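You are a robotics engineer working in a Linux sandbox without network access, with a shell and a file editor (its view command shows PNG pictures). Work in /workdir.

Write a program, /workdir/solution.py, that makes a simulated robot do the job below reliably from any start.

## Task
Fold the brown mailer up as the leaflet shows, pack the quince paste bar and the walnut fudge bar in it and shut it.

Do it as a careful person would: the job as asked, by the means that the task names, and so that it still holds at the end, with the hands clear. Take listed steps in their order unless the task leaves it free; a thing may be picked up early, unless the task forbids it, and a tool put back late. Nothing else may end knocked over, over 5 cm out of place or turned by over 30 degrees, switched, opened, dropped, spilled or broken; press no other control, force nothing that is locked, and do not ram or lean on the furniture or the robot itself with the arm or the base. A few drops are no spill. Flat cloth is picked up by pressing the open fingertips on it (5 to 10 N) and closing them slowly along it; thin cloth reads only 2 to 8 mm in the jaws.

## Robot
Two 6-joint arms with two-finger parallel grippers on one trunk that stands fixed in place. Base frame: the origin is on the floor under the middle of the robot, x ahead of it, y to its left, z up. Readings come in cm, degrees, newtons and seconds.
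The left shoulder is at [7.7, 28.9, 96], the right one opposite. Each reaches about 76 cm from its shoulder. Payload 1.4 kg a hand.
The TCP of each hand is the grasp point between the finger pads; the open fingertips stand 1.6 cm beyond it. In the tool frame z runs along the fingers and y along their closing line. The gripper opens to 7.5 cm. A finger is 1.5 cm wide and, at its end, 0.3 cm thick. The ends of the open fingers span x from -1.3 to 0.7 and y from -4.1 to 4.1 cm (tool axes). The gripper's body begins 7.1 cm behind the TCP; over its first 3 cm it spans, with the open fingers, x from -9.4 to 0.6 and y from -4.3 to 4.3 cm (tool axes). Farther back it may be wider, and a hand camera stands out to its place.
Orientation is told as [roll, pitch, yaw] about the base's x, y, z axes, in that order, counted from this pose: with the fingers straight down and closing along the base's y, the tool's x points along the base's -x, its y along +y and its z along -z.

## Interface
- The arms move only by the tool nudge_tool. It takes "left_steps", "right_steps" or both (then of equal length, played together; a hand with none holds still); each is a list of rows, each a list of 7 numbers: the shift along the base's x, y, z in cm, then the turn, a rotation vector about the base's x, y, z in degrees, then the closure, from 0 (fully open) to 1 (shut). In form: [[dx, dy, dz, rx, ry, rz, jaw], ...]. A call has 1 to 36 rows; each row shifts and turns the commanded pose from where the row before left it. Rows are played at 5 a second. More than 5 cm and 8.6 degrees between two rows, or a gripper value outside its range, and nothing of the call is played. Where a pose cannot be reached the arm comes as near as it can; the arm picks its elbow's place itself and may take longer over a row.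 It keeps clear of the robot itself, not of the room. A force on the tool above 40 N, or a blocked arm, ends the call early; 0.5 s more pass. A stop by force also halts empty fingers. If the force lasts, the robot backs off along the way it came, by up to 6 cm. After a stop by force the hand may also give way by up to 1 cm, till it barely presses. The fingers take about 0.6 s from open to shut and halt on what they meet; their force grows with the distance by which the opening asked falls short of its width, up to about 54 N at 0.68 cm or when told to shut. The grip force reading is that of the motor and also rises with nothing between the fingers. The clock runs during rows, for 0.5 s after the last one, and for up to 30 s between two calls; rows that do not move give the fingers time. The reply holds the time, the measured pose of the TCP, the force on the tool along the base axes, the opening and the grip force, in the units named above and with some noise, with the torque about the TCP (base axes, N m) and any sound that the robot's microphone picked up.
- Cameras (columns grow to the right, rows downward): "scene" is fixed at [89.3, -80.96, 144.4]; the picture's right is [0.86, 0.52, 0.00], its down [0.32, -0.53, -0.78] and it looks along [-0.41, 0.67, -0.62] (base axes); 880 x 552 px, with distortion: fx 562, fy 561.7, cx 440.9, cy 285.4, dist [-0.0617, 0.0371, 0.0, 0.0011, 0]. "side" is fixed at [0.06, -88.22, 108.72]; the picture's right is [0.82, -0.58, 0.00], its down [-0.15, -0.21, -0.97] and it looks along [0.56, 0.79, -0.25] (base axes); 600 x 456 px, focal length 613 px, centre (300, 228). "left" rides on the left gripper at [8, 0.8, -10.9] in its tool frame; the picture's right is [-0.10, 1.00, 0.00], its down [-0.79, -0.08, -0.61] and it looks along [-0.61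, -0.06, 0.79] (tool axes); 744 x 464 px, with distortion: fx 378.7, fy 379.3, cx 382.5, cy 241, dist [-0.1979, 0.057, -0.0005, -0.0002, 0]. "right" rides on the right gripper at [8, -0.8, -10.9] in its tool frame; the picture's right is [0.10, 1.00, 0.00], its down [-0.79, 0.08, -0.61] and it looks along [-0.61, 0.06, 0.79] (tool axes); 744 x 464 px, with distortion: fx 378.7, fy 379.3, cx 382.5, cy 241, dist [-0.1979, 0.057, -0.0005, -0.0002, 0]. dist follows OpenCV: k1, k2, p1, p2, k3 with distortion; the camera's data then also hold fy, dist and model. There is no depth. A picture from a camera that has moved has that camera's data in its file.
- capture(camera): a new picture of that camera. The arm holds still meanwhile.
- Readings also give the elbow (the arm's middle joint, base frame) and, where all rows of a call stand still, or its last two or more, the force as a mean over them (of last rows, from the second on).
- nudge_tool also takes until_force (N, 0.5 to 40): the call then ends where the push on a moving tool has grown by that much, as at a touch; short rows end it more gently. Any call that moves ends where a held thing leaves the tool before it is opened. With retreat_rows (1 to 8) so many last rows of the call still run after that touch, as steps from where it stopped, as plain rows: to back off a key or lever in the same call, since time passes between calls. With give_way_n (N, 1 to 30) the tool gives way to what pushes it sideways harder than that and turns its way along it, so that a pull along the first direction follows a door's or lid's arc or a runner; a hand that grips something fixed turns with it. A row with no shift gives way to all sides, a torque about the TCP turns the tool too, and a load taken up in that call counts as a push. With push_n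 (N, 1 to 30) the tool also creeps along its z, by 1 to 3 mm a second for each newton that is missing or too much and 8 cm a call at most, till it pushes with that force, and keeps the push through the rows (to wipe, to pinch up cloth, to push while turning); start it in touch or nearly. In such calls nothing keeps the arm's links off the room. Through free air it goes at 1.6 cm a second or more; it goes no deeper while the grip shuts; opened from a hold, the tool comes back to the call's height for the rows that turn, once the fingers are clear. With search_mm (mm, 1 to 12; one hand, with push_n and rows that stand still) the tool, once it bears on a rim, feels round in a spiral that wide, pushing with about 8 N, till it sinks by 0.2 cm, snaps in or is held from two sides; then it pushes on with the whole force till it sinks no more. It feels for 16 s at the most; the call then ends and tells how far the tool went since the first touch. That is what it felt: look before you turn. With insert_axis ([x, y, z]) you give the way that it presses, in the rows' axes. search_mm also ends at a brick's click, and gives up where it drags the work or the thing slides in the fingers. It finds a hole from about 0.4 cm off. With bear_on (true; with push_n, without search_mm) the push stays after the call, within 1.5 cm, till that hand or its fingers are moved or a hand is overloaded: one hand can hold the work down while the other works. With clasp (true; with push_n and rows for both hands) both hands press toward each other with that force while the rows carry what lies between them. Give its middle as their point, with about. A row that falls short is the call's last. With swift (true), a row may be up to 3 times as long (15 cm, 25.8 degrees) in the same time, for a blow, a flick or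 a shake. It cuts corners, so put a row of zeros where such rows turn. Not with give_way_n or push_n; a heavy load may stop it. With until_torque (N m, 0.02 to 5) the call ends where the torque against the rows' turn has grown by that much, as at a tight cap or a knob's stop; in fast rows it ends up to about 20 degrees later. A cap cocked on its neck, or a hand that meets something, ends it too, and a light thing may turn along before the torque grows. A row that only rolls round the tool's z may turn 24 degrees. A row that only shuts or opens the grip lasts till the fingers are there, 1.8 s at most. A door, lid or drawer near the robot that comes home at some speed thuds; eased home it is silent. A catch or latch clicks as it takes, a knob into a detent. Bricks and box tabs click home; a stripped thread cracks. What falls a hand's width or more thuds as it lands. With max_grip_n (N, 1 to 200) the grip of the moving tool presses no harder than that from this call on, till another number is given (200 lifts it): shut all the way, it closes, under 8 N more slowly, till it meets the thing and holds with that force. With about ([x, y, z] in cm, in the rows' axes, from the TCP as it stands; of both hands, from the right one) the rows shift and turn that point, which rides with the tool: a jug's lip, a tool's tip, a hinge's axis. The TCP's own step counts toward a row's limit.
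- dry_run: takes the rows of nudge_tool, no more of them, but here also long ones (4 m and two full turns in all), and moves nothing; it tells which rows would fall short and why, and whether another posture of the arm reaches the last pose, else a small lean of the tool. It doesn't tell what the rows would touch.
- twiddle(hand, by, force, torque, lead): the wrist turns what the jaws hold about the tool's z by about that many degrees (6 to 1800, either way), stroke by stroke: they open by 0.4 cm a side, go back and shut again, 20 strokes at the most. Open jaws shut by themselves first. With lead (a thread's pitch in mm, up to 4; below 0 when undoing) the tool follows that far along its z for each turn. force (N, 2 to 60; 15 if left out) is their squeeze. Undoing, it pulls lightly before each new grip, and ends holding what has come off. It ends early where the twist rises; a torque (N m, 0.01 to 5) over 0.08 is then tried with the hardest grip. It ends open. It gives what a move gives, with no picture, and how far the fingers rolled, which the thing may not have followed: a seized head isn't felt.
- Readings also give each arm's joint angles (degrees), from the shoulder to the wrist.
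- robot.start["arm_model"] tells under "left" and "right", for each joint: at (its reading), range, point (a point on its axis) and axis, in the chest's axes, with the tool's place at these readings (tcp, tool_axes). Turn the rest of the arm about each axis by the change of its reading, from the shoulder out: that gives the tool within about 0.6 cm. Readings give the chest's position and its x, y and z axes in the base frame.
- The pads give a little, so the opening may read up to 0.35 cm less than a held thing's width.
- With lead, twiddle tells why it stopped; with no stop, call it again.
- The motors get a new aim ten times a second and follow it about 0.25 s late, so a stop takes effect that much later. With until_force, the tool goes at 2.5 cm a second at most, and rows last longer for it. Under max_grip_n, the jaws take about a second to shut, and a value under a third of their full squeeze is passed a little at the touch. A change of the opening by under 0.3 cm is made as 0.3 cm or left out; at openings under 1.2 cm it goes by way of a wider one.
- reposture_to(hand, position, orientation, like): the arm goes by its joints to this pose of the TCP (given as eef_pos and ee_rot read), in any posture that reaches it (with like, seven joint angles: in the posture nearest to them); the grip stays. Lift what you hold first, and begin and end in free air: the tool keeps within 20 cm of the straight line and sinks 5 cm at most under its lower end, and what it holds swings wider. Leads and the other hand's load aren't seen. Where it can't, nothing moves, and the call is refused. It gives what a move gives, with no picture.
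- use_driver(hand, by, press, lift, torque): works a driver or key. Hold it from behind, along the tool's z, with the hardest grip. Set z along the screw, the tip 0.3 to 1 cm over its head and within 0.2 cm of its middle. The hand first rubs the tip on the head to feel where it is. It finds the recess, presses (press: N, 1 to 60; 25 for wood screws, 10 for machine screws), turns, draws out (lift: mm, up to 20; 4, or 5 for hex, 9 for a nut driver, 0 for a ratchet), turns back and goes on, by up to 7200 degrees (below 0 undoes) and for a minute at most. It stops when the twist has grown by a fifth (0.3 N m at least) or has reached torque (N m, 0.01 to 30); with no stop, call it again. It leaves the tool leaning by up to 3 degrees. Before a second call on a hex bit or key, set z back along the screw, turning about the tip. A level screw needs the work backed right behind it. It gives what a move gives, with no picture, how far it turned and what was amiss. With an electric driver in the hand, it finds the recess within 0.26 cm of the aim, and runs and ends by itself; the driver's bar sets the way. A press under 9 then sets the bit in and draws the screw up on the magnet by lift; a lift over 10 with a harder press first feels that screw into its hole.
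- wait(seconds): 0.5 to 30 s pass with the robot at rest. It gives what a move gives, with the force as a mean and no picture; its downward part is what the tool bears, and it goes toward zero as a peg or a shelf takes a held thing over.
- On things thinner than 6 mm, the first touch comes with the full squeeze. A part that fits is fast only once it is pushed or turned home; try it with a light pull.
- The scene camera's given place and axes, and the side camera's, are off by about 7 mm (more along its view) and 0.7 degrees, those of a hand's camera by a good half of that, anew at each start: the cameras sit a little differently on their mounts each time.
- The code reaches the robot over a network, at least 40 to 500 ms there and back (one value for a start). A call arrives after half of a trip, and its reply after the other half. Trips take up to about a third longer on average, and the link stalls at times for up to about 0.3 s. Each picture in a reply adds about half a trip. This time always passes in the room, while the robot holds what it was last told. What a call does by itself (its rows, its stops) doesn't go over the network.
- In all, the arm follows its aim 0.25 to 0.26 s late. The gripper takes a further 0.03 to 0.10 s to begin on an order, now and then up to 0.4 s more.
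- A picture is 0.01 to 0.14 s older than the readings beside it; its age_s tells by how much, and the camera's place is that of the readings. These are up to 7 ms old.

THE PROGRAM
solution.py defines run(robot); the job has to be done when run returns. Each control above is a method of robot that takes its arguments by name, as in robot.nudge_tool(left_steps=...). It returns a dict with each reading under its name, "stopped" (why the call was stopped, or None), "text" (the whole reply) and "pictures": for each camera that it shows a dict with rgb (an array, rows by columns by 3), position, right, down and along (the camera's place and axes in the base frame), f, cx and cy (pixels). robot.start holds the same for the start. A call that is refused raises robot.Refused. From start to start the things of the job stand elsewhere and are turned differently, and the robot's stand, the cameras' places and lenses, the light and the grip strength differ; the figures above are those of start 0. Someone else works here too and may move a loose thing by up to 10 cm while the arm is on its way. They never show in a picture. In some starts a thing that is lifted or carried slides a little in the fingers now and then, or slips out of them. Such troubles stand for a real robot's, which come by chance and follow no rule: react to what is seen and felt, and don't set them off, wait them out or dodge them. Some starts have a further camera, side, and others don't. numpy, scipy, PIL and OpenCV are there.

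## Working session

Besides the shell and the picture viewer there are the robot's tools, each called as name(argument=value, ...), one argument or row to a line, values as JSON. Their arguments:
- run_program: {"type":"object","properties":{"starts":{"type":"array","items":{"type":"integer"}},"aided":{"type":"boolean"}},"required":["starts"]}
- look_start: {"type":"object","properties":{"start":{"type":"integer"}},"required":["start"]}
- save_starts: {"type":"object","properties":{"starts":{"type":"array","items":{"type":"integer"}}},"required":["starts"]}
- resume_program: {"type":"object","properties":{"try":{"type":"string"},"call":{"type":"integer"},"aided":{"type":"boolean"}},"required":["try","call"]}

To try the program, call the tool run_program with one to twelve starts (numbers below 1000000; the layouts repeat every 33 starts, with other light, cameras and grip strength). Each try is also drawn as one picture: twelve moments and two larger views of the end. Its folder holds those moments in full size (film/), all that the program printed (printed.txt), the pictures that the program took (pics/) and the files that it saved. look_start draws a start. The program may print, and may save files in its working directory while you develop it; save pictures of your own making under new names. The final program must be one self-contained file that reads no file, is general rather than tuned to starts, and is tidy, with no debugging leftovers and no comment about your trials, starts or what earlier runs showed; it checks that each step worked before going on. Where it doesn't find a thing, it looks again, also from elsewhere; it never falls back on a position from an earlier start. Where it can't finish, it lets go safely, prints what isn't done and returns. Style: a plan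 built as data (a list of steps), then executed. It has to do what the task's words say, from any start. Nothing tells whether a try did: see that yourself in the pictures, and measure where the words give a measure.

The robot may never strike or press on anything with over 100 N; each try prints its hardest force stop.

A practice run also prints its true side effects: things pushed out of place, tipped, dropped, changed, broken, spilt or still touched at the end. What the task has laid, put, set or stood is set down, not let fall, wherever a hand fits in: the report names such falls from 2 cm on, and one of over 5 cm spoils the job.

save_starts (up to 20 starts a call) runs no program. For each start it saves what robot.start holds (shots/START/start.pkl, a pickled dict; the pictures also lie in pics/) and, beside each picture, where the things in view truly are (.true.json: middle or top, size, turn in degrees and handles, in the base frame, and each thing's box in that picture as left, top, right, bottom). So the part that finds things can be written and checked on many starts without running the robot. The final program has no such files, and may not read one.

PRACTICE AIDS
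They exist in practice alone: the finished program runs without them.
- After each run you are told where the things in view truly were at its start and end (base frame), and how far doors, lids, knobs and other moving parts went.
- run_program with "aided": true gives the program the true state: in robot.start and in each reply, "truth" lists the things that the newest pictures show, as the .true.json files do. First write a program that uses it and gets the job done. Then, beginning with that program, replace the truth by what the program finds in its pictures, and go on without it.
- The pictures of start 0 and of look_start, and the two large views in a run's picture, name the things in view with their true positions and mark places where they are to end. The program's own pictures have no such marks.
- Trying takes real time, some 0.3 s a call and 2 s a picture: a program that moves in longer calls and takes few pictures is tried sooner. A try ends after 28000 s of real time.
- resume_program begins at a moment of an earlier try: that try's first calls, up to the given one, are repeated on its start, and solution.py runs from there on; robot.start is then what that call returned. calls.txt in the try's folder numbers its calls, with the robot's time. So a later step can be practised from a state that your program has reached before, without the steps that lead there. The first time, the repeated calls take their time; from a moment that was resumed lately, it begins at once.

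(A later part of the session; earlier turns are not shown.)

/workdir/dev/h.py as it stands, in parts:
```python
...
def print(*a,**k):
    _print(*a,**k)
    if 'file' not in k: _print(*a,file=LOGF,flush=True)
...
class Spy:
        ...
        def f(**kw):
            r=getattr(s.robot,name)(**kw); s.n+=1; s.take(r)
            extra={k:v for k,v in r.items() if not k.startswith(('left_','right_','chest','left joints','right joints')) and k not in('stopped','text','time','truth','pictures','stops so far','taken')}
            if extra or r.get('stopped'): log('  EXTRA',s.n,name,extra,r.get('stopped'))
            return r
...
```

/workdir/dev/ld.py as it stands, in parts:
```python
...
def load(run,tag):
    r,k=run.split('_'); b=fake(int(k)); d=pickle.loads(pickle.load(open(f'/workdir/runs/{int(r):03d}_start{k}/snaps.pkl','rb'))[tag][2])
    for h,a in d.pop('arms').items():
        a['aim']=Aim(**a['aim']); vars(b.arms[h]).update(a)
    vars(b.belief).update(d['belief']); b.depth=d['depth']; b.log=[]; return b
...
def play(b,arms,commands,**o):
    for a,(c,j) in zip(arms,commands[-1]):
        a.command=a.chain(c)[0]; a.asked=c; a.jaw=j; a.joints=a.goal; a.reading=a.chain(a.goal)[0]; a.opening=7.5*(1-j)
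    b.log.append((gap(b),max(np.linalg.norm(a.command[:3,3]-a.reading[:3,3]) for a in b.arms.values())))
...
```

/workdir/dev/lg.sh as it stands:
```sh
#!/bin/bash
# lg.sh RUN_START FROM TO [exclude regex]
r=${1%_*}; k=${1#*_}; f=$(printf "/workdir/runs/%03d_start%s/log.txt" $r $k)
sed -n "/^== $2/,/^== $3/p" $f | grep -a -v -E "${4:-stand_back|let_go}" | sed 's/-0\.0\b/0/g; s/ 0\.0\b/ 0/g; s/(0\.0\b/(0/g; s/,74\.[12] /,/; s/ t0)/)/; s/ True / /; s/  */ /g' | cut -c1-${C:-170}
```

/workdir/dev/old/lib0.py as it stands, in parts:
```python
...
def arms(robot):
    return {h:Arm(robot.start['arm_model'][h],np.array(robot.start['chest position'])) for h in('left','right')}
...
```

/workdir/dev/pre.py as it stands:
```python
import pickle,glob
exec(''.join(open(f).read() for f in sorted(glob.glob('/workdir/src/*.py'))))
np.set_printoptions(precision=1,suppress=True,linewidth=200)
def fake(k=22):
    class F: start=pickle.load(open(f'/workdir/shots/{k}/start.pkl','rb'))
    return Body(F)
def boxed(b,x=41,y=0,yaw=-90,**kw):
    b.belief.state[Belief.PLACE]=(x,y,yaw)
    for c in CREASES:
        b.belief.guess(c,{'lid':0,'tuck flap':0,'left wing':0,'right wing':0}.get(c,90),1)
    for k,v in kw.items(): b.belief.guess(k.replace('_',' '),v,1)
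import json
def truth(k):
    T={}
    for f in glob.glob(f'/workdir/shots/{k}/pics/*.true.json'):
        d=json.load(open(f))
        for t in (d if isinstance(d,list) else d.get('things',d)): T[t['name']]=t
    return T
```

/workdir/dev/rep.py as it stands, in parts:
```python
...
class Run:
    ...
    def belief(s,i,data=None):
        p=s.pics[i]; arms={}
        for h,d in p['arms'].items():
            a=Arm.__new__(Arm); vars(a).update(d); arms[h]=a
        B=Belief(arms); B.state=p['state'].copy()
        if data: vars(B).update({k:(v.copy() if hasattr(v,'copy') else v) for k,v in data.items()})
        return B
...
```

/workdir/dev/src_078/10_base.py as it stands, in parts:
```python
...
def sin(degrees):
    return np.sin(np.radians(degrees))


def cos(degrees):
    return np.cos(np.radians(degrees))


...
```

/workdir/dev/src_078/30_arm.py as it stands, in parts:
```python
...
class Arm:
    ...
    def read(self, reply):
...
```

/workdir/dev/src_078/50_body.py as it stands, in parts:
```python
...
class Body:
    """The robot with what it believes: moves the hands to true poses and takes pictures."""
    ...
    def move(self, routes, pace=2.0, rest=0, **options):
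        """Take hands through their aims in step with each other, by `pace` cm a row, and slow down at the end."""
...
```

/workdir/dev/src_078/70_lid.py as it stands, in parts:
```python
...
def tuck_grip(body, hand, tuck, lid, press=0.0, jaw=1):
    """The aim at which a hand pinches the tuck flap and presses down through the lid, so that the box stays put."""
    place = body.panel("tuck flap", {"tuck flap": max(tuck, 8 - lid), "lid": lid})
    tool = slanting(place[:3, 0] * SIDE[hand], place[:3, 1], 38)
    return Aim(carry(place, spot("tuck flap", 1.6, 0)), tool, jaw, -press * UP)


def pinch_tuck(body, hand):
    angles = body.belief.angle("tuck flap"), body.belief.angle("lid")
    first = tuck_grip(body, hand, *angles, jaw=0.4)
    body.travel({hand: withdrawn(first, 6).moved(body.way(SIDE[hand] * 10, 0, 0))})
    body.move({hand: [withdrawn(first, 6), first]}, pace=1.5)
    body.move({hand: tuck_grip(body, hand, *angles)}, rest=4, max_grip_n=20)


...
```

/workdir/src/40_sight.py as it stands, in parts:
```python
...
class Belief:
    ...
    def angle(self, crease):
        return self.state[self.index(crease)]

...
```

```bash
cd /workdir && C=190 dev/lg.sh 78_2 17.1 18.2 "stand_back"; C=190 dev/lg.sh 78_7 18.1 19 "stand_back"
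```

```text
== 17.1 tip the lid forward call 517 t1078 M(39.6,1.5,y-89) err(0.7 0.3 -0.3) Ltop=90/93 Lin=90/86 Rtop=90/93 Rin=90/86
 518 pinch_tuck r(13.6 2.3 21.5) 
 519 pinch_tuck r(-0.1 5.5 18.1) 
 520 pinch_tuck r(-0.2 5.8 18.3)w0.26 g23 tuck=50
 521 crease_lid r(-0.2 1.8 18.0)F(0 0 5)w0.26 g24 lid=10 M(39.4,1.4,y-89)
 522 crease_lid r(-0.2 -0.1 17.4)e(-0.2 0.1 0.5)w0.26 g23 lid=19
 523 crease_lid r(-0.1 -1.5 16.7)e(-0.1 0 0.5)w0.26 g23 lid=26 tuck=47
 524 crease_lid r(0 -2.6 16.0)F(-1 -0 6)w0.26 g24 lid=33 tuck=43
 526 crease_lid r(0 -0.8 16.9)w0.26 g23 lid=23 tuck=47
 527 release_tuck r(0 0.9 17.3) lid=15 tuck=51 M(39.1,1.5,y-89)
 528 release_tuck r(19.3 -8.1 19.6) 
 look#35 532 slr 628/621 err(0.6 0.3 -0.5) Ltop=90/93 Lin=90/86 Rtop=90/93 Rin=90/86 | 
== 18.1 shut the lid call 532 t1114 M(39.1,1.5,y-89) err(0.6 0.3 -0.5) Ltop=90/93 Lin=90/86 Rtop=90/93 Rin=90/86
 533 back_box l(-12.7 8.3 7.1)e(-0.2 0 0.5) 
 534 back_box l(1.4 8.5 5.1) 
 quince paste bar [39.2 1.1 75.2] y-90 t0
 walnut fudge bar [39.4 3.7 77. ] y-88 t0
 535 back_box l(1.2 6.5 4.6) Ltop=92
 look#36 538 slr 282/278 err(0.4 0.4 -0.3) Rtop=90/93 Rin=90/86 | 
 539 tuck_in r(1.3 -0.5 22.8)F(2 -3 -3) 
 540 tuck_in r(0 0.3 19.0) 
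 541 tuck_in r(-0.1 -2.1 17.0)e(-0.1 0.5 0.1) l(1.2 7.1 4.9) lid=26 tuck=57 M(38.8,1.4,y-88)
 542 tuck_in r(-0.1 -4.2 14.9) l(1.4 7.2 4.7) lid=38 tuck=61
 543 tuck_in r(-0.1 -5.5 13.0) l(1.3 6.8 4.1) lid=48 tuck=64
 544 tuck_in r(0 -5.7 11.9) l(1.2 6.5 4.5)e(-0.1 -0.5 -0.1) lid=51 tuck=72 M(38.8,1.4,y-86)
 quince paste bar [39.7 1.1 75.2] y-86 t0
 walnut fudge bar [39.9 3.6 77. ] y-85 t0
 545 tuck_in r(0.3 -4.8 10.5)e(0.3 0.3 -0.3) l(1.3 6.6 4.9) lid=57 tuck=84 M(39.5,1.4,y-83)
 546 tuck_in r(0.2 -3.9 10.1)e(0.2 0.6 0.1) l(1.4 6.7 4.8) tuck=100
 547 tuck_in r(0.2 -3.7 9.9)e(0.2 0.6 0.1) l(1.4 6.7 4.7) tuck=106
 548 tuck_in r(-0.1 -3.8 9.5)e(-0.1 0.9 0.8) l(1.4 6.7 4.5) 
 549 tuck_in r(-0.3 -4.1 8.7)e(-0.3 0.8 1.1) l(1.4 6.7 4.3) lid=62
 550 tuck_in r(-0.6 -4.1 8.1)e(-0.6 1.0 1.6) l(1.4 6.7 4.3) tuck=111
 551 tuck_in r(-0.7 -4.3 8.1)e(-0.7 0.9 1.6) l(1.3 6.7 4.4) 
 552 tuck_in r(-0.3 -1.0 10.6)e(-0.3 1.2 1.6)F(1 0 6) l(1.3 8.0 5.1)e(-0.1 0 0.5) tuck=104
 walnut fudge bar [40.2 3.8 78.2] y-86 t19
 553 tuck_in r(-0.6 -0.6 9.4)e(-0.6 2.1 3.2)F(2 -2 16) lid=69 tuck=103 Lin=88
 walnut fudge bar [40.3 3.5 77. ] y-84 t0
 554 ease_off r(-0.4 -0.5 17.2) l(-4.2 10.0 10.8) lid=63
 look#37 558 slr 648/645 err(0.6 0.4 0) Rtop=89/93 Rin=90/86 | 
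== 18.2 shut the lid call 558 t1174 M(39.7,1.5,y-84) err(0.6 0.4 0) Rtop=89/93 Rin=90/86
== 18.1 shut the lid call 472 t961 M(39.4,-1.0,y-90) err(0.8 0.4 0.5) Ltop=89/93 Lin=90/86 Rtop=90/93 Rin=90/86 Rwing=86/89
 473 back_box l(-12.4 8.2 6.8) 
 474 back_box l(1.7 8.6 5.0)F(-1 -5 1) 
 475 back_box l(1.5 6.5 4.3) M(39.2,-1.0,y-88)
 look#33 478 slr 523/528 err(0.7 0.4 -0.1) Ltop=89/93 Lin=90/86 Rtop=90/93 Rin=90/86 Rwing=86/89 | 
 479 tuck_in r(1.5 -0.4 23.1) 
 480 tuck_in r(0.2 0.3 19.4) 
 481 tuck_in r(0.1 -2.2 17.3)e(0.1 0.5 0.4) l(1.8 7.0 4.5) lid=24 tuck=57
 482 tuck_in r(0.1 -4.4 14.9) l(1.7 6.8 4.1) lid=37 tuck=64
 483 tuck_in r(0.1 -5.8 12.8) l(1.7 6.6 3.9) lid=48 tuck=66
 484 tuck_in r(0.2 -5.7 11.5) l(1.5 6.3 4.3) lid=52 tuck=77
 quince paste bar [40.1 -0.9 75.2] y-87 t0
 walnut fudge bar [39.5 -1.2 77. ] y-86 t0
 485 tuck_in r(0.3 -5.0 10.6) l(1.7 6.4 4.7)e(0 -0.3 0.4) lid=56 tuck=85 M(39.8,-0.9,y-84)
 486 tuck_in r(0.2 -4.1 10.1)e(0.2 0.5 0.1)F(1 -5 3) l(1.8 6.6 4.5) tuck=102
 487 tuck_in r(0.1 -3.7 10.0)e(0.1 0.8 0.3) l(1.8 6.6 4.5) tuck=112
 488 tuck_in r(-0.2 -3.7 9.5)e(-0.2 1.1 0.9) l(1.8 6.6 4.4) tuck=113
 489 tuck_in r(-0.5 -3.9 8.8)e(-0.5 1.0 1.2) l(1.8 6.6 4.3) lid=58
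 490 tuck_in r(-0.6 -4.6 7.4)e(-0.6 0.6 0.9) l(1.8 6.6 4.1) lid=67 tuck=109
 491 tuck_in r(-0.7 -5.0 7.1)e(-0.7 0.2 0.6) l(1.7 6.5 4.0) lid=70 tuck=103
 492 tuck_in r(0.3 -2.3 9.1) l(2.0 7.8 4.6) lid=73
 493 tuck_in r(0.4 -2.8 6.5)e(0.4 -0.1 0.3)F(-0 -1 13) lid=92 tuck=88
 494 ease_off r(0.8 -2.7 14.4) l(-3.2 9.8 10.0) 
 look#34 498 slr 892/900 err(0.8 0.4 0.3) tuck=85/88 Ltop=89/93 Lin=90/86 Rtop=90/93 Rin=90/86 | 
The mailer is folded, packed and shut.
END 18.1 call 498 t1019 cpu31 pics 106 M(39.6,-0.9,y-84) err(0.8 0.4 0.3) tuck=85/88 Ltop=89/93 Lin=90/86 Rtop=90/93 Rin=90/86
tries 7.2
```

```bash
cd /workdir && cat src/65_bars.py; C=190 dev/lg.sh 78_2 13.1 14.1 "stand_back"
```

```text
# ---------------------------------------------------------------- handling the bars

BAR_GRIP = 5
TABLE_GRID = np.moveaxis(np.mgrid[18:76:0.2, -66:60:0.2, TABLE:TABLE + 1][..., 0], 0, -1)
WORK_WIDTH = 37         # the folding needs the table clear this far to either side


@dataclass(frozen=True)
class Bar:
    """A kind of bar: its wrapper's colour, its size, and the height at which it is to lie in the box."""
    name: str
    colour: str
    size: tuple
    shelf: float

    def sightings(self, picture):
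        """The patches of its colour that have its size: for each how poor the view is, and the place (x, y, yaw)."""
        plane = TABLE_GRID + UP * 0.62 * self.size[2]
        coloured = sample(picture.likeness(self.colour), picture.project(plane)) > 0.5
        count, patches = cv2.connectedComponents(cv2.dilate(coloured.astype(np.uint8), np.ones((13, 13), np.uint8)))
        for patch in range(1, count):
            points = plane[coloured & (patches == patch)]
            middle, sides, yaw = cv2.minAreaRect(points[:, :2].astype(np.float32))
            yaw += 90 * (sides[1] > sides[0])
            sight = turn(-UP * yaw) @ (picture.place[:3, 3] - (*middle, points[0, 2]))
            expected = self.size[:2] + self.size[2] * abs(sight[:2] / sight[2])
            whole = len(points) > 350 and points[:, 0].min() > plane[0, 0, 0]
            if whole and (abs(np.sort(sides)[::-1] - expected) < (1.8, 1.2)).all():
                place = vec(*middle, yaw)
                cut = sample(picture.hidden, picture.project(self.rim(place) + points[0] * UP), 1).any()
                yield np.linalg.norm(sight) + 100 * cut, place

    def find(self, pictures):
        """Its place on the table as the best view shows it, or None."""
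        found = [sighting for picture in pictures for sighting in self.sightings(picture)]
        return min(found, key=lambda sighting: sighting[0])[1] if found else None

    def lies_in(self, picture, box):
        """Whether a picture shows both its ends on its shelf in the box, and other colours beside it."""
        ends, beside = (block(along, across, [1]) * self.size + self.shelf * UP for along, across in (
            ((-0.45, -0.39, 0.39, 0.45), (-0.3, 0, 0.3)), (np.linspace(-0.4, 0.4, 5), (-0.75, 0.75))))
        views = [(picture, picture.likeness(self.colour), ends, beside)]
        return search(views, box, (2.5, 2.5, 30), (0.5, 0.5, 6), 1)[1] > 0.65

    def rim(self, place):
        corners = block(np.linspace(-0.5, 0.5, 7), (-0.5, 0.5), [0]) * self.size
        return carry(pose(level(place), turn(UP * place)), corners)


QUINCE = Bar("quince paste bar", "red", (13.0, 4.6, 1.9), BOARD)
FUDGE = Bar("walnut fudge bar", "yellow", (12.5, 4.4, 1.7), BOARD + QUINCE.size[2])


def find_bar(body, bar):
    """Look for a bar on the table in the last pictures, and then from other places."""
    body.bars[bar] = bar.find(body.pictures)
    for y, side in ((36, 170), (20, 150), (46, 185)):
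        if body.bars[bar] is None:
            body.travel({hand: viewpoint(vec(50, -s * y, TABLE), bearing(-s * side), 44, 50) for hand, s in SIDE.items()},
                        rest=1)
            pictures = [body.picture(camera) for camera in ("scene",) + HANDS]
            body.bars[bar] = bar.find(pictures)
    if body.bars[bar] is None:
        raise Trouble(f"the {bar.name} is not to be seen")
    return body.bars[bar]


def bar_grips(body, hand, place, leans):
    """The ways to hold a bar across its middle that a hand reaches; the tool leans toward one end of it."""
    middle, end = vec(*place[:2], TABLE + 0.55), bearing(place[2])
    end = end * np.sign(end @ homeward(body, hand, middle))
    grips = [Aim(middle, leaning(lean, side * end, side * end), 0) for lean in leans for side in (1, -1)]
    return [grip for grip in grips if body.reaches({hand: [over_bar(grip), grip]}, margin=5)]


def over_bar(grip):
    """The aim from which the hand's camera sees the whole of a bar that it is about to take."""
    return grip.moved(9 * UP + 2 * grip.axes[:, 0] - 12 * level(grip.axes[:, 2]))


def rake(body, hand, place):
    """Hook both fingertips behind a bar that lies out of reach and draw it nearer."""
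    middle = vec(*place[:2], TABLE + 0.6)
    home, across = homeward(body, hand, middle), bearing(place[2] + 90)
    way = unit(home + 0.5 * across * np.sign(across @ home))
    beyond = -(4.2 + 6 * abs(bearing(place[2]) @ way)) * way
    hook = Aim(middle, leaning(48, way, way), 0.3)
    body.travel({hand: hook.moved(7 * UP + 4 * way)})
    body.move({hand: [hook.moved(beyond + 3 * UP), hook.moved(beyond)]}, pace=1.5)
    body.move({hand: hook.moved(9 * way, 1.5 * way)}, pace=1)
    ease_off(body, {hand: 7 * UP - 2 * way})


def apart(first, second):
    """How far two places of a bar are from each other, its turn included."""
    return np.linalg.norm([*(first - second)[:2], wrap(2 * (first - second)[2]) / 20])


def take_bar(body, bar, leans):
    """Go to a bar, looking twice more on the way, grip it lightly and lift it just off the table. Gives the hand."""
    place = find_bar(body, bar)
    hand = hand_toward(place)
    if not bar_grips(body, hand, place, leans):
        rake(body, hand, place)
        raise Trouble(f"the {bar.name} had to be drawn nearer first")
    for _ in range(4):
        grips = bar_grips(body, hand, place, leans)
        if not grips:
            break
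        body.travel({hand: over_bar(grips[0])}, rest=1)
        aimed, place = place, bar.find([body.picture(hand)])
        if place is None:
            break
        if apart(place, aimed) < 2.5:
            tool = turn(UP * wrap(2 * (place - aimed)[2]) / 2) @ grips[0].axes
            grip = Aim(vec(*place[:2], grips[0].point[2]), tool, 0)
            body.move({hand: grip.moved(3.5 * UP)}, rest=1)
            last = bar.find([body.picture(hand)])
            if last is not None and apart(last, place) < 1.2:
                body.move({hand: grip}, pace=1.2)
                body.move({hand: replace(grip, jaw=1)}, rest=9, max_grip_n=BAR_GRIP)
                body.move({hand: replace(grip.moved(1.6 * UP), jaw=1)}, pace=1)
                body.bars[bar] = None
                still_held(body, hand, bar)
                return hand
    raise Trouble(f"the {bar.name} has been moved")


def still_held(body, hand, bar):
    if abs(body.arms[hand].opening - bar.size[1]) > 0.6:
        raise Trouble(f"the {bar.name} is not in the jaws")


def set_bar_down(body, hand, bar, aim):
    """Lower a held bar till it rests, open the jaws a little and draw them out."""
    still_held(body, hand, bar)
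    body.move({hand: [aim.moved(1.3 * UP), aim.moved(-0.2 * UP)]}, pace=1.2, rest=1)
    free = replace(aim, jaw=1 - (bar.size[1] + 0.9) / FULL_OPENING)
    body.move({hand: free}, rest=3)
    body.move({hand: [free.moved(2.5 * UP), free.moved(9 * UP)]}, pace=1.5)


def room_around(body, bar, place):
    """How far a bar at this place lies from the blank's way to where it is folded, and from the room for folding."""
    rim = bar.rim(place)
    card = np.vstack([panel.rim[::3] for panel in PANELS.values()])
    swept = np.vstack([carry(pose(level(there), turn(UP * there)), card)
                       for there in np.linspace(body.belief.place, crosswise(body), 9)])
    return min(np.linalg.norm(rim[:, None] - swept, axis=2).min() - 1, abs(rim[:, 1]).min() - WORK_WIDTH)


def out_of_the_way(body, bar):
    place = body.bars.get(bar)
    return place is not None and room_around(body, bar, place) > -0.5 and bar_grips(body, hand_toward(place), place, [20])


def clear_bar(body, bar):
    """Put a bar aside where it is clear of the folding, unless it lies so already."""
    find_bar(body, bar)
    if out_of_the_way(body, bar):
        return
    hand = take_bar(body, bar, (20, 30, 5, -10))
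    held = body.arms[hand].aim
    spots = [vec(x, -SIDE[hand] * y, 0) for y in (42, 45, 48) for x in (43, 47)]
    spot = max(spots, key=lambda place: min(room_around(body, bar, place), 2))
    end = unit(level(held.axes[:, 0]))
    aside = Aim(vec(*spot[:2], TABLE + 0.55), turn(UP * wrap(180 - np.degrees(np.arctan2(end[1], end[0])))) @ held.axes, 1)
    body.travel({hand: aside.moved(1.3 * UP)}, pace=2)
    set_bar_down(body, hand, bar, aside)
    body.bars[bar] = spot


def seen_in_box(body, bar, hand):
    """Look down into the box for a bar."""
    body.travel({hand: viewpoint(body.at(0, -3, 2), body.way(SIDE[hand] * 0.95, -0.3, 0), 28, 62)}, rest=1)
    if bar.lies_in(body.picture(hand), body.belief.place):
        body.done.add(bar)
    return bar in body.done


def pack_bar(body, bar):
    """Lay a bar lengthwise in the middle of the box, on whatever lies there already."""
    if body.bars[bar] is None:
        if seen_in_box(body, bar, "left"):
            return
        stand_back(body)
    hand = take_bar(body, bar, [20])

    def holding(u, v, z):
        out = body.way(SIDE[hand], 0, 0)
        return Aim(body.at(SIDE[hand] * u, v, z), turn(body.way(11, 0, 0)) @ leaning(20, out, out), 1)

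    body.travel({hand: holding(22, -3, 2.5), OTHER[hand]: watching(body, OTHER[hand], *VIEWS[0])}, pace=2)
    body.look(OTHER[hand])
    still_held(body, hand, bar)
    body.move({hand: [holding(20, -1.5, 8.5), holding(0, -1.5, 8.5)]}, pace=2)
    still_held(body, hand, bar)
    body.move({hand: holding(0, -0.6, 6)}, pace=1)
    set_bar_down(body, hand, bar, holding(0, -0.2, bar.shelf + 0.55))
    body.move({hand: body.arms[hand].aim.moved(body.way(SIDE[hand] * 3, -2, 4))})
    seen_in_box(body, bar, hand)
== 13.1 pack the walnut fudge bar call 433 t888 M(40.2,1.4,y-89) err(0.6 0.4 -0.1) Ltop=90/93 Lin=90/86 Rtop=90/93 Rin=90/86
 bar walnut [88, 89, 90] None err None
 434 find_bar l(-37.3 -6.3 24.9) r(40.7 -7.5 24.5) 
 bar walnut [91, 92, 93] [ 42.4 -42. 180. ] err [ 0.7 -0.1 0. ]
 438 take_bar r(43.6 -5.1 8.6) 
 bar walnut [94] [ 42.3 -41.8 180. ] err [0.6 0.1 0. ]
 440 take_bar r(43.6 1.0 3.9) 
 bar walnut [95] [ 42.5 -41.6 0. ] err [0.8 0.3 0. ]
 442 take_bar r(43.6 0.8 0.4) 
 443 take_bar r(43.6 0.9 0.4)w4.32 g5 
 walnut fudge bar [ 41.2 -41.7 76.1] y-180 t1
 444 take_bar r(43.4 0.4 1.6)e(-0.2 -0.4 -0.5)w4.32 g5 
 walnut fudge bar [ 37. -21. 76.4] y-89 t10
 445 pack_bar r(22.2 -3.7 1.9)e(0.2 -0.7 -0.6)w4.32 g5 l(-22.6 -10.2 26.1) 
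 look#30 447 sl 406/467 err(0.6 0.3 -0.2) Ltop=90/93 Lin=90/86 Rtop=90/93 Rin=90/86 | 
 walnut fudge bar [38.4 0.7 82.3] y-89 t10
 448 pack_bar r(0.4 -2.0 7.9)e(0.4 -0.5 -0.6)w4.32 g6 
 walnut fudge bar [39.6 1.1 80. ] y-89 t11
 449 pack_bar r(0.2 -0.6 5.6)w4.32 g5 
 walnut fudge bar [39.9 1.1 77.3] y-89 t9
 450 set_bar_down r(0.1 -0.4 2.9)w4.35 g6 
 451 set_bar_down r(0.1 -0.3 2.8) 
 452 set_bar_down r(0.2 -0.3 11.3)e(0.2 -0.1 -0.5) 
 453 pack_bar r(3.2 -2.3 15.3) 
 454 seen_in_box r(3.4 -4.0 15.4) 
 look#31 459 slr 626/615 err(0.7 0.3 -0.1) Ltop=90/93 Lin=90/86 Rtop=90/93 Rin=90/86 | 
== 14.1 fold the left wing call 459 t931 M(40.2,1.4,y-89) err(0.7 0.3 -0.1) Ltop=90/93 Lin=90/86 Rtop=90/93 Rin=90/86
```

```bash
cd /workdir && C=170 dev/lg.sh 78_0 13.1 14.1 "stand_back"; C=170 dev/lg.sh 78_1 12.1 12.2 "stand_back"
```

```text
== 13.1 pack the walnut fudge bar call 363 t717 M(40.6,0.3,y-88) err(1.0 -0.2 0) Ltop=90/93 Lin=90/86 Rtop=90/93 Rin=90/86
 bar walnut [74, 75, 76] [ 60. -49.5 149.7] err [ 1. -0.3 0.7]
 364 rake r(50.2 12.8 7.6) 
 365 rake r(49.8 25.8 0.9) 
 walnut fudge bar [ 46. -47. 74.8] y-54 t0
 366 rake r(50.7 8.2 1.1)e(0.1 0.4 0.5) 
 367 ease_off r(50.6 10.0 7.7) 
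pack the walnut fudge bar: the walnut fudge bar had to be drawn nearer first
 368 let_go l(-22.9 -9.6 25.6) 
 369 let_go r(50.6 10.0 7.9) 
 370 let_go l(-22.9 -9.7 25.6) 
 371 let_go l(-27.0 -11.5 34.4) 
 372 let_go r(50.6 9.8 7.7) 
 373 let_go r(50.8 2.4 14.4) 
 look#26 377 slr 791/884 err(0.9 -0.2 -0.1) Ltop=90/93 Lin=90/86 Rtop=90/93 Rin=90/86 | 
== 13.2 pack the walnut fudge bar call 377 t745 M(40.6,0.3,y-88) err(0.9 -0.2 -0.1) Ltop=90/93 Lin=90/86 Rtop=90/93 Rin=90/86
 bar walnut [77, 78, 79] [ 47. -47.3 125.4] err [ 1. -0.3 -0.6]
 378 take_bar r(42.7 0.6 8.7) 
 bar walnut [80] [ 46.8 -47.8 125.2] err [ 0.8 -0.8 -0.8]
 380 take_bar r(48.1 3.8 4.1) 
 bar walnut [81] [ 46.9 -48. 125.1] err [ 0.9 -1. -0.9]
 382 take_bar r(47.9 3.5 0.5) 
 383 take_bar r(47.9 3.4 0.3)w4.34 g7 
 walnut fudge bar [ 45.7 -46.8 76. ] y-54 t1
 384 take_bar r(47.7 3.1 1.4)e(-0.4 -0.5 -0.8)w4.30 g7 
 walnut fudge bar [ 38.2 -21.8 76.3] y92 t10
 385 pack_bar r(22.1 -3.4 2.1)e(0.1 -0.4 -0.4)w4.30 g6 l(-22.4 -9.6 25.5) 
 look#27 387 sl 420/470 err(1.0 -0.2 0.2) Ltop=90/93 Lin=90/86 Rtop=90/93 Rin=90/86 | 
 walnut fudge bar [ 39.6 -21.1 74.8] y91 t0
 EXTRA 388 nudge_tool {'stopped in row 5 (right hand)': 'the held thing left the tool; the commanded pose is now the measured one'} stopped in row 5 (right hand): the hel
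 388 pack_bar r(18.8 -1.2 8.6) 
pack the walnut fudge bar: the walnut fudge bar is not in the jaws
 389 let_go l(-22.5 -9.6 25.5) 
 390 let_go r(18.8 -1.2 8.6) 
 391 let_go l(-22.5 -9.6 25.4) 
 392 let_go l(-26.9 -11.5 34.4) 
 393 let_go r(18.8 -1.2 8.6) 
 394 let_go r(22.2 -3.1 17.8) 
 look#28 398 slr 791/880 err(1.0 -0.2 -0.1) Ltop=90/93 Lin=90/86 Rtop=90/93 Rin=90/86 | 
== 13.3 pack the walnut fudge bar call 398 t783 M(40.6,0.3,y-88) err(1.0 -0.2 -0.1) Ltop=90/93 Lin=90/86 Rtop=90/93 Rin=90/86
 399 seen_in_box l(-3.3 -4.1 15.6) 
 look#29 404 slr 786/871 err(1.0 -0.2 -0.1) Ltop=90/93 Lin=90/86 Rtop=90/93 Rin=90/86 | 
 bar walnut [88, 89, 90] [ 40.6 -21.4 91. ] err [ 1. -0.3 0. ]
 405 take_bar r(27.5 -1.7 8.8) 
 bar walnut [91] [ 40.3 -21.4 91.3] err [ 0.7 -0.3 0.3]
 407 take_bar r(21.6 -2.1 4.0) 
 bar walnut [92] [ 40.3 -21.1 91.6] err [0.7 0. 0.6]
 409 take_bar r(21.5 -2.1 0.6) 
 410 take_bar r(21.6 -2.3 0.3)w4.34 g6 
 walnut fudge bar [ 39.5 -21. 76.3] y91 t1
 411 take_bar r(21.6 -2.2 1.7)e(0.2 -0.2 -0.4)w4.34 g5 
 walnut fudge bar [ 38.1 -21.7 76.6] y92 t10
 412 pack_bar r(22.2 -3.5 2.1)e(0.2 -0.5 -0.4)w4.34 g6 l(-22.6 -9.7 25.9) 
 look#30 414 sl 417/493 err(1.1 -0.1 0.3) Ltop=90/93 Lin=90/86 Rtop=90/93 Rin=90/86 | 
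 walnut fudge bar [39.1 -0.1 82.3] y92 t10
 415 pack_bar r(0.5 -2.0 7.9)e(0.5 -0.5 -0.6)w4.34 g5 
 walnut fudge bar [40. 0.2 80.1] y92 t10
 416 pack_bar r(0.4 -1.0 5.7)e(0.4 -0.4 -0.3)w4.34 g6 
 walnut fudge bar [40.3 0.3 77.3] y92 t9
 417 set_bar_down r(0.3 -0.6 2.8)e(0.3 -0.4 0.3)w4.38 g7 
 418 set_bar_down r(0.2 -0.6 2.7) 
 419 set_bar_down r(0.2 -0.4 11.4) 
 420 pack_bar r(3.2 -2.3 15.5) 
 421 seen_in_box r(3.4 -4.1 15.6) 
 look#31 426 slr 793/874 err(1.0 -0.2 0) Ltop=90/93 Lin=90/86 Rtop=90/93 Rin=90/86 | 
== 14.1 fold the left wing call 426 t824 M(40.6,0.3,y-88) err(1.0 -0.2 0) Ltop=90/93 Lin=90/86 Rtop=90/93 Rin=90/86
== 12.1 pack the quince paste bar call 352 t785 M(41.2,0.7,y-88) err(0 0.1 -0.3) Ltop=90/93 Lin=90/86 Rtop=90/93 Rin=90/86
 bar quince [68, 69, 70] [ 42.4 41.5 180. ] err [-0.1 0.1 0. ]
 353 take_bar l(-41.0 -3.8 9.1) 
 bar quince [71] [ 42.7 42.1 180. ] err [0.2 0.7 0. ]
 355 take_bar l(-41.4 2.6 4.4) 
 bar quince [72] [ 42.9 42.1 180. ] err [0.4 0.7 0. ]
 357 take_bar l(-41.3 2.4 0.8) 
 quince paste bar [42.5 41.8 75. ] y180 t0
 358 take_bar l(-41.2 2.3 0.6)w4.54 g8 
 quince paste bar [42.3 41.7 76.4] y180 t1
 359 take_bar l(-41.2 2.0 2.0)e(0 -0.7 -0.2)w4.54 g7 
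 quince paste bar [36.9 22.7 76.8] y92 t11
 360 pack_bar l(-22.4 -3.6 2.4)e(-0.4 -0.6 -0.1)w4.54 g7 r(21.7 -11.2 26.0) 
 look#24 362 sr 509/512 err(0 0.2 -0.2) Ltop=90/93 Lin=90/86 Rtop=90/93 Rin=90/86 | 
 quince paste bar [39.1 21.3 74.9] y92 t0
 EXTRA 363 nudge_tool {'stopped in row 6 (left hand)': 'the held thing left the tool; the commanded pose is now the measured one'} stopped in row 6 (left hand): the held 
 363 pack_bar l(-17.0 -1.4 8.7) 
pack the quince paste bar: the quince paste bar is not in the jaws
 364 let_go l(-17.1 -1.4 8.7) 
 365 let_go r(21.7 -11.3 26.0) 
 366 let_go l(-17.2 -1.4 8.7) 
 367 let_go l(-20.4 -3.4 17.9) 
 368 let_go r(21.7 -11.3 26.0) 
 369 let_go r(25.9 -13.5 34.8) 
 look#25 373 slr 788/805 err(0 0.2 -0.1) Ltop=90/93 Lin=90/86 Rtop=90/93 Rin=90/86 | 
== 12.2 pack the quince paste bar call 373 t824 M(41.2,0.7,y-88) err(0 0.2 -0.1) Ltop=90/93 Lin=90/86 Rtop=90/93 Rin=90/86
```

```bash
cd /workdir && C=170 dev/lg.sh 78_2 14.1 17.1 "xx" | grep -a -B3 -A2 -E "walnut|==" | head -70; grep -a -h "walnut fudge bar \[" runs/078_start*/log.txt | wc -l
```

```text
== 14.1 fold the left wing call 459 t931 M(40.2,1.4,y-89) err(0.7 0.3 -0.1) Ltop=90/93 Lin=90/86 Rtop=90/93 Rin=90/86
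 460 pinch_tuck r(13.6 6.9 23.2) 
 461 pinch_tuck r(0 7.5 18.4) 
--
 478 release_tuck r(19.5 0.7 23.9) 
 479 stand_back l(-22.5 -10.1 26.1) r(22.1 -10.9 25.7) 
 look#32 482 slr 562/557 err(0.6 0.4 -0.3) Ltop=90/93 Lin=90/86 Rtop=90/93 Rin=90/86 | 
== 15.1 fold the right wing call 482 t990 M(40.0,1.3,y-88) err(0.6 0.4 -0.3) Ltop=90/93 Lin=90/86 Rtop=90/93 Rin=90/86
 483 pinch_tuck l(-13.9 5.7 23.6) 
 484 pinch_tuck l(-0.2 6.3 18.9) 
--
 501 release_tuck l(-19.5 -0.1 24.2) 
 502 stand_back l(-22.7 -9.8 26.1) r(22.0 -10.9 25.6) 
 look#33 505 slr 535/531 err(0.7 0.4 -0.2) Ltop=90/93 Lin=90/86 Rtop=90/93 Rin=90/86 | 
== 16.1 fold the tuck flap call 505 t1047 M(39.8,1.4,y-89) err(0.7 0.4 -0.2) Ltop=90/93 Lin=90/86 Rtop=90/93 Rin=90/86
 506 pinch_tuck r(13.6 6.0 23.1) 
 507 pinch_tuck r(0.1 6.4 18.3) 
--
 513 release_tuck r(19.4 -4.6 21.4) lid=-8 tuck=52
 514 stand_back l(-22.6 -10.3 26.0) r(22.0 -10.6 25.5) 
 look#34 517 slr 509/504 err(0.7 0.3 -0.3) Ltop=90/93 Lin=90/86 Rtop=90/93 Rin=90/86 | 
== 17.1 tip the lid forward call 517 t1078 M(39.6,1.5,y-89) err(0.7 0.3 -0.3) Ltop=90/93 Lin=90/86 Rtop=90/93 Rin=90/86
107
```

```bash
cd /workdir && cat > /tmp/v.py <<'E'
import pickle,glob,numpy as np
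for d in sorted(glob.glob('runs/078_start*')):
    pics,fits=pickle.load(open(d+'/looks.pkl','rb')); o=[]; last=None
    for p in pics:
        if int(p['tag'].split('.')[0])<13 or p['camera']!='scene': continue
        T=p['truth']; m=T['brown mailer']; c,s=np.cos(np.radians(m['yaw'])),np.sin(np.radians(m['yaw']))
        x=[]
        for n in ('quince paste bar','walnut fudge bar'):
            q=np.subtract(T[n]['centre'],m['centre']); x+=[c*q[0]+s*q[1],-s*q[0]+c*q[1]]
        if abs(x[2])<10 and (last is None or abs(np.subtract(x,last)).max()>.2): o.append('%s q(%.1f %.1f) f(%.1f %.1f)'%(p['tag'],*x)); last=x
    print(d[-7:],' | '.join(o))
E
python3 /tmp/v.py
```

```text
_start0 13.3 q(-0.1 0.4) f(-0.1 -0.3) | 16.1 q(-0.1 0.0) f(-0.1 -0.7)
_start1 13.1 q(-0.1 0.4) f(-0.3 -0.3) | 18.1 q(-0.1 0.5) f(-0.3 -0.1)
start11 13.1 q(-0.2 0.2) f(-0.2 -0.1) | 16.1 q(-0.1 -0.1) f(-0.2 -0.4)
start12 13.1 q(-0.4 0.3) f(0.2 -0.3)
start13 13.1 q(0.0 0.5) f(0.4 -0.3) | 18.2 q(0.3 -0.1) f(0.4 -0.0)
start14 13.1 q(-0.3 0.3) f(-0.1 -0.6) | 18.1 q(-0.3 0.5) f(-0.1 -0.3)
_start2 13.1 q(-0.1 0.3) f(0.3 -0.3) | 18.1 q(0.3 0.3) f(-2.3 0.6) | 18.1 q(0.7 0.1) f(-1.9 0.8)
start24 13.1 q(-0.2 0.3) f(0.6 -0.6) | 16.1 q(-0.2 0.5) f(0.5 -0.4)
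start28 13.1 q(-0.2 0.5) f(-0.0 -0.5) | 16.1 q(-0.1 -0.4) f(0.1 -1.4)
_start4 13.1 q(-0.2 0.4) f(0.4 -0.2) | 18.1 q(-0.2 0.6) f(0.4 -0.0)
_start7 13.1 q(-0.1 0.3) f(0.2 -0.3)
_start9 
```

```bash
cd /workdir && cat dev/ld.py | head -30; for k in 0 11 7 1 12; do C=150 dev/lg.sh 78_$k 16.1 1[67] "stand_back|let_go|turn_by|EXTRA" | head -9; done; grep -n "^47[3-4]" runs/078_start28/calls.txt | cut -c1-600
```

```text
exec(open('/workdir/dev/pre.py').read())
from scipy.spatial import cKDTree
def load(run,tag):
    r,k=run.split('_'); b=fake(int(k)); d=pickle.loads(pickle.load(open(f'/workdir/runs/{int(r):03d}_start{k}/snaps.pkl','rb'))[tag][2])
    for h,a in d.pop('arms').items():
        a['aim']=Aim(**a['aim']); vars(b.arms[h]).update(a)
    vars(b.belief).update(d['belief']); b.depth=d['depth']; b.log=[]; return b
def cmd_points(a):
    q=copy(a); q.joints=a.asked; q.reading=a.command; q.flaws=0*a.flaws; return q.parts(True)
def gap(b):
    L,R=(cmd_points(b.arms[h]) for h in HANDS)
    return min((cKDTree(p).query(q)[0].min(),i,j) for i,p in enumerate(L) for j,q in enumerate(R))
def play(b,arms,commands,**o):
    for a,(c,j) in zip(arms,commands[-1]):
        a.command=a.chain(c)[0]; a.asked=c; a.jaw=j; a.joints=a.goal; a.reading=a.chain(a.goal)[0]; a.opening=7.5*(1-j)
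    b.log.append((gap(b),max(np.linalg.norm(a.command[:3,3]-a.reading[:3,3]) for a in b.arms.values())))
Body.play=play; Body.wait=lambda b,s:None
class Stop(Exception): pass
def look(b,*a,**k): raise Stop
Body.look=look
== 16.1 fold the tuck flap call 472 t939 M(40.4,0.2,y-88) err(1.0 -0.1 0) tuck=8/12 Ltop=90/93 Lin=90/86 Rtop=89/93 Rin=90/86
 473 pinch_tuck r(13.8 4.7 23.5) 
 474 pinch_tuck r(0.1 5.6 18.7) 
 475 pinch_tuck r(0.1 5.7 18.4)w0.24 g23 tuck=13
 quince paste bar [42.8 0.4 75.2] y-90 t0
 walnut fudge bar [42.1 0.4 77. ] y92 t0
 476 crease_tuck r(0.1 6.4 17.7)w0.24 g23 lid=1 tuck=80 M(42.8,0.3,y-88)
fold the tuck flap: the move was cut short (stopped in row 17 (right hand): the arm was blocked; the commanded pose is now the measured one)
 look#34 487 slr 763/808 err(1.0 -0.1 -0.2) Ltop=90/93 Lin=90/86 Rtop=89/93 Rin=90/86 | 
== 16.1 fold the tuck flap call 443 t1026 M(41.3,0.2,y-91) err(-0.6 0.3 0.3) Ltop=89/93 Lin=90/86 Rtop=90/93 Rin=90/86
 444 pinch_tuck r(13.5 5.0 23.5) 
 445 pinch_tuck r(0 5.6 18.2)e(0 -0.3 -0.5) 
 446 pinch_tuck r(-0.2 6.0 18.4)w0.27 g17 tuck=16
 quince paste bar [43.2 0.3 75.2] y92 t0
 walnut fudge bar [42.9 0.3 77. ] y92 t0
 447 crease_tuck r(-0.1 6.2 17.5)w0.27 g16 lid=1 tuck=81 M(43.3,0.2,y-91)
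fold the tuck flap: the move was cut short (stopped in row 17 (right hand): the arm was blocked; the commanded pose is now the measured one)
 look#30 458 slr 859/884 err(-0.6 0.3 0.2) Ltop=89/93 Lin=90/86 Rtop=90/93 Rin=90/86 | 
== 16.1 fold the tuck flap call 445 t896 M(40.2,-1.2,y-89) err(0.8 0.4 0.5) Ltop=90/93 Lin=90/86 Rtop=90/93 Rin=90/86
 446 pinch_tuck r(13.9 5.0 23.7) 
 447 pinch_tuck r(0.2 5.8 18.9) 
 448 pinch_tuck r(0.2 5.8 18.5)w0.23 g24 
 449 crease_tuck r(0.1 6.3 17.8)e(0.1 -0.1 0.6)F(0 -0 8)w0.23 g24 lid=-11 tuck=93
 451 crease_tuck r(0.2 5.2 18.0)w0.23 g24 lid=-5 tuck=73
 452 release_tuck r(0 3.9 18.3) tuck=52
 453 release_tuck r(19.6 -4.7 21.7) 
 look#31 457 slr 717/729 err(0.7 0.4 0.6) Ltop=89/93 Lin=90/86 Rtop=90/93 Rin=90/86 Rwing=86/89 | 
== 16.1 fold the tuck flap call 473 t1044 M(40.3,0.7,y-88) err(0.1 0.2 0.1) tuck=11/15 Ltop=90/93 Lin=90/86 Rtop=90/93 Rin=90/86
 474 pinch_tuck r(13.7 5.2 23.4) 
 475 pinch_tuck r(0 5.9 18.6) 
 476 pinch_tuck r(0 6.0 18.3)w0.23 g24 
 477 crease_tuck r(-0.3 6.4 17.6)e(-0.3 -0.1 0.5)F(-0 -1 8)w0.23 g23 lid=-10 tuck=92
 479 crease_tuck r(-0.2 5.4 17.9)w0.23 g23 lid=-4 tuck=73
 480 release_tuck r(0 4.1 18.2) lid=-6 tuck=52
 481 release_tuck r(19.2 -4.5 21.5) 
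 look#33 485 slr 772/759 err(0 0.2 -0.3) Ltop=90/93 Lin=90/86 Rtop=90/93 Rin=90/86 | 
== 16.1 fold the tuck flap call 473 t999 M(40.8,-0.1,y-88) err(0.1 0.6 -0.1) Ltop=90/93 Lin=90/86 Rtop=89/93
 474 pinch_tuck r(13.7 5.0 23.5) 
 475 pinch_tuck r(0.2 5.9 19.0) 
 476 pinch_tuck r(0.2 6.0 18.6)w0.24 g24 
 477 crease_tuck r(0.2 6.4 17.7)e(0.2 -0.2 0.6)F(1 -1 8)w0.24 g24 lid=-11 tuck=92
 479 crease_tuck r(0.1 5.3 18.0)w0.24 g24 lid=-5 tuck=74
 480 release_tuck r(0.3 3.9 18.3) tuck=52
 481 release_tuck r(19.5 -4.5 21.5) 
 look#32 485 slr 656/648 err(0.1 0.6 0.1) Ltop=90/93 Lin=90/86 Rtop=89/93 | 
473:473 899.8 s nudge_tool
474:474 904.3 s nudge_tool
```

```bash
cd /workdir && cat > /tmp/v.py <<'E'
exec(open('/workdir/dev/ld.py').read())
for k in (0,11,28,7,1,12,13,24,2,4,14):
    b=load('78_%d'%k,'16.1'); rec=[]
    def play2(b,arms,commands,**o):
        rec.append([c[0][0] for c in commands]); play(b,arms,commands,**o)
    Body.play=play2
    pinch_tuck(b,'right'); steps = np.linspace((b.belief.angle("tuck flap"), -3), (95, -15), 8)
    b.move({'right': [tuck_grip(b,'right', *step, 7) for step in steps]}, pace=0.5)
    r=np.array(rec[-1]); a=b.arms['right']; print(k,len(r),r[min(16,len(r)-1)],r[-1],'step',abs(np.diff(r,axis=0)).max(0),'goal',a.goal)
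print(a.limits)
E
python3 /tmp/v.py
```

```text
0 17 [ 39.1  38.  139.  -60.1  85.5 -83.9] [ 39.1  38.  139.  -60.1  85.5 -83.9] step [1.  4.3 7.4 9.7 2.3 3. ] goal [ 38.8  34.7 136.5 -70.5  85.3 -85.4]
11 17 [ 41.1  38.2 138.3 -61.6  92.6 -82. ] [ 41.1  38.2 138.3 -61.6  92.6 -82. ] step [1.  4.  6.3 8.5 2.3 3. ] goal [ 40.8  35.  135.9 -71.9  92.6 -83.5]
28 17 [ 41.6  37.3 137.3 -59.1  89.6 -83.3] [ 41.6  37.3 137.3 -59.1  89.6 -83.3] step [1.4 4.8 8.3 8.7 2.9 2.9] goal [ 41.4  34.  134.8 -69.5  89.6 -84.9]
7 17 [ 41.4  36.2 142.7 -65.5  92.  -84.1] [ 41.4  36.2 142.7 -65.5  92.  -84.1] step [1.  4.4 6.3 9.  2.2 2.9] goal [ 41.1  33.  140.4 -75.8  92.  -85.6]
1 17 [ 44.7  37.1 139.3 -63.8  95.6 -87.4] [ 44.7  37.1 139.3 -63.8  95.6 -87.4] step [1.1 4.2 7.2 9.4 2.5 3.2] goal [ 44.4  33.8 136.9 -74.   95.6 -88.9]
12 17 [ 39.8  36.4 141.5 -63.8  87.5 -81.7] [ 39.8  36.4 141.5 -63.8  87.5 -81.7] step [1.  4.2 7.  9.1 2.2 2.9] goal [ 39.5  33.2 139.1 -74.3  87.4 -83.3]
13 17 [ 41.7  36.6 141.7 -64.   91.1 -82. ] [ 41.7  36.6 141.7 -64.   91.1 -82. ] step [1.  4.3 6.6 9.  2.4 3. ] goal [ 41.5  33.4 139.3 -74.3  91.  -83.5]
24 17 [ 46.4  35.9 143.8 -68.5  97.6 -83. ] [ 46.4  35.9 143.8 -68.5  97.6 -83. ] step [1.2 4.6 5.7 9.2 2.6 3.3] goal [ 46.2  32.8 141.4 -78.6  97.5 -84.6]
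2 18 [ 43.9  37.1 139.5 -62.   93.3 -81.6] [ 43.9  38.3 139.5 -64.1  93.5 -82.4] step [1.  4.1 5.9 8.5 2.3 3. ] goal [ 43.7  35.  137.1 -74.4  93.5 -84. ]
4 17 [ 44.   36.6 141.4 -66.6  96.2 -84.3] [ 44.   36.6 141.4 -66.6  96.2 -84.3] step [1.1 4.4 6.3 9.2 2.5 3.2] goal [ 43.8  33.4 139.  -76.8  96.1 -85.9]
14 17 [ 43.4  35.  143.8 -69.2  94.1 -80.9] [ 43.4  35.  143.8 -69.2  94.1 -80.9] step [1.1 4.6 6.6 9.7 2.6 3.2] goal [ 43.1  31.9 141.4 -79.5  93.9 -82.5]
[[-148.  -88.    2.  -88.    2. -118.]
 [ 173.  118.  175.   88.  178.  118.]]
```

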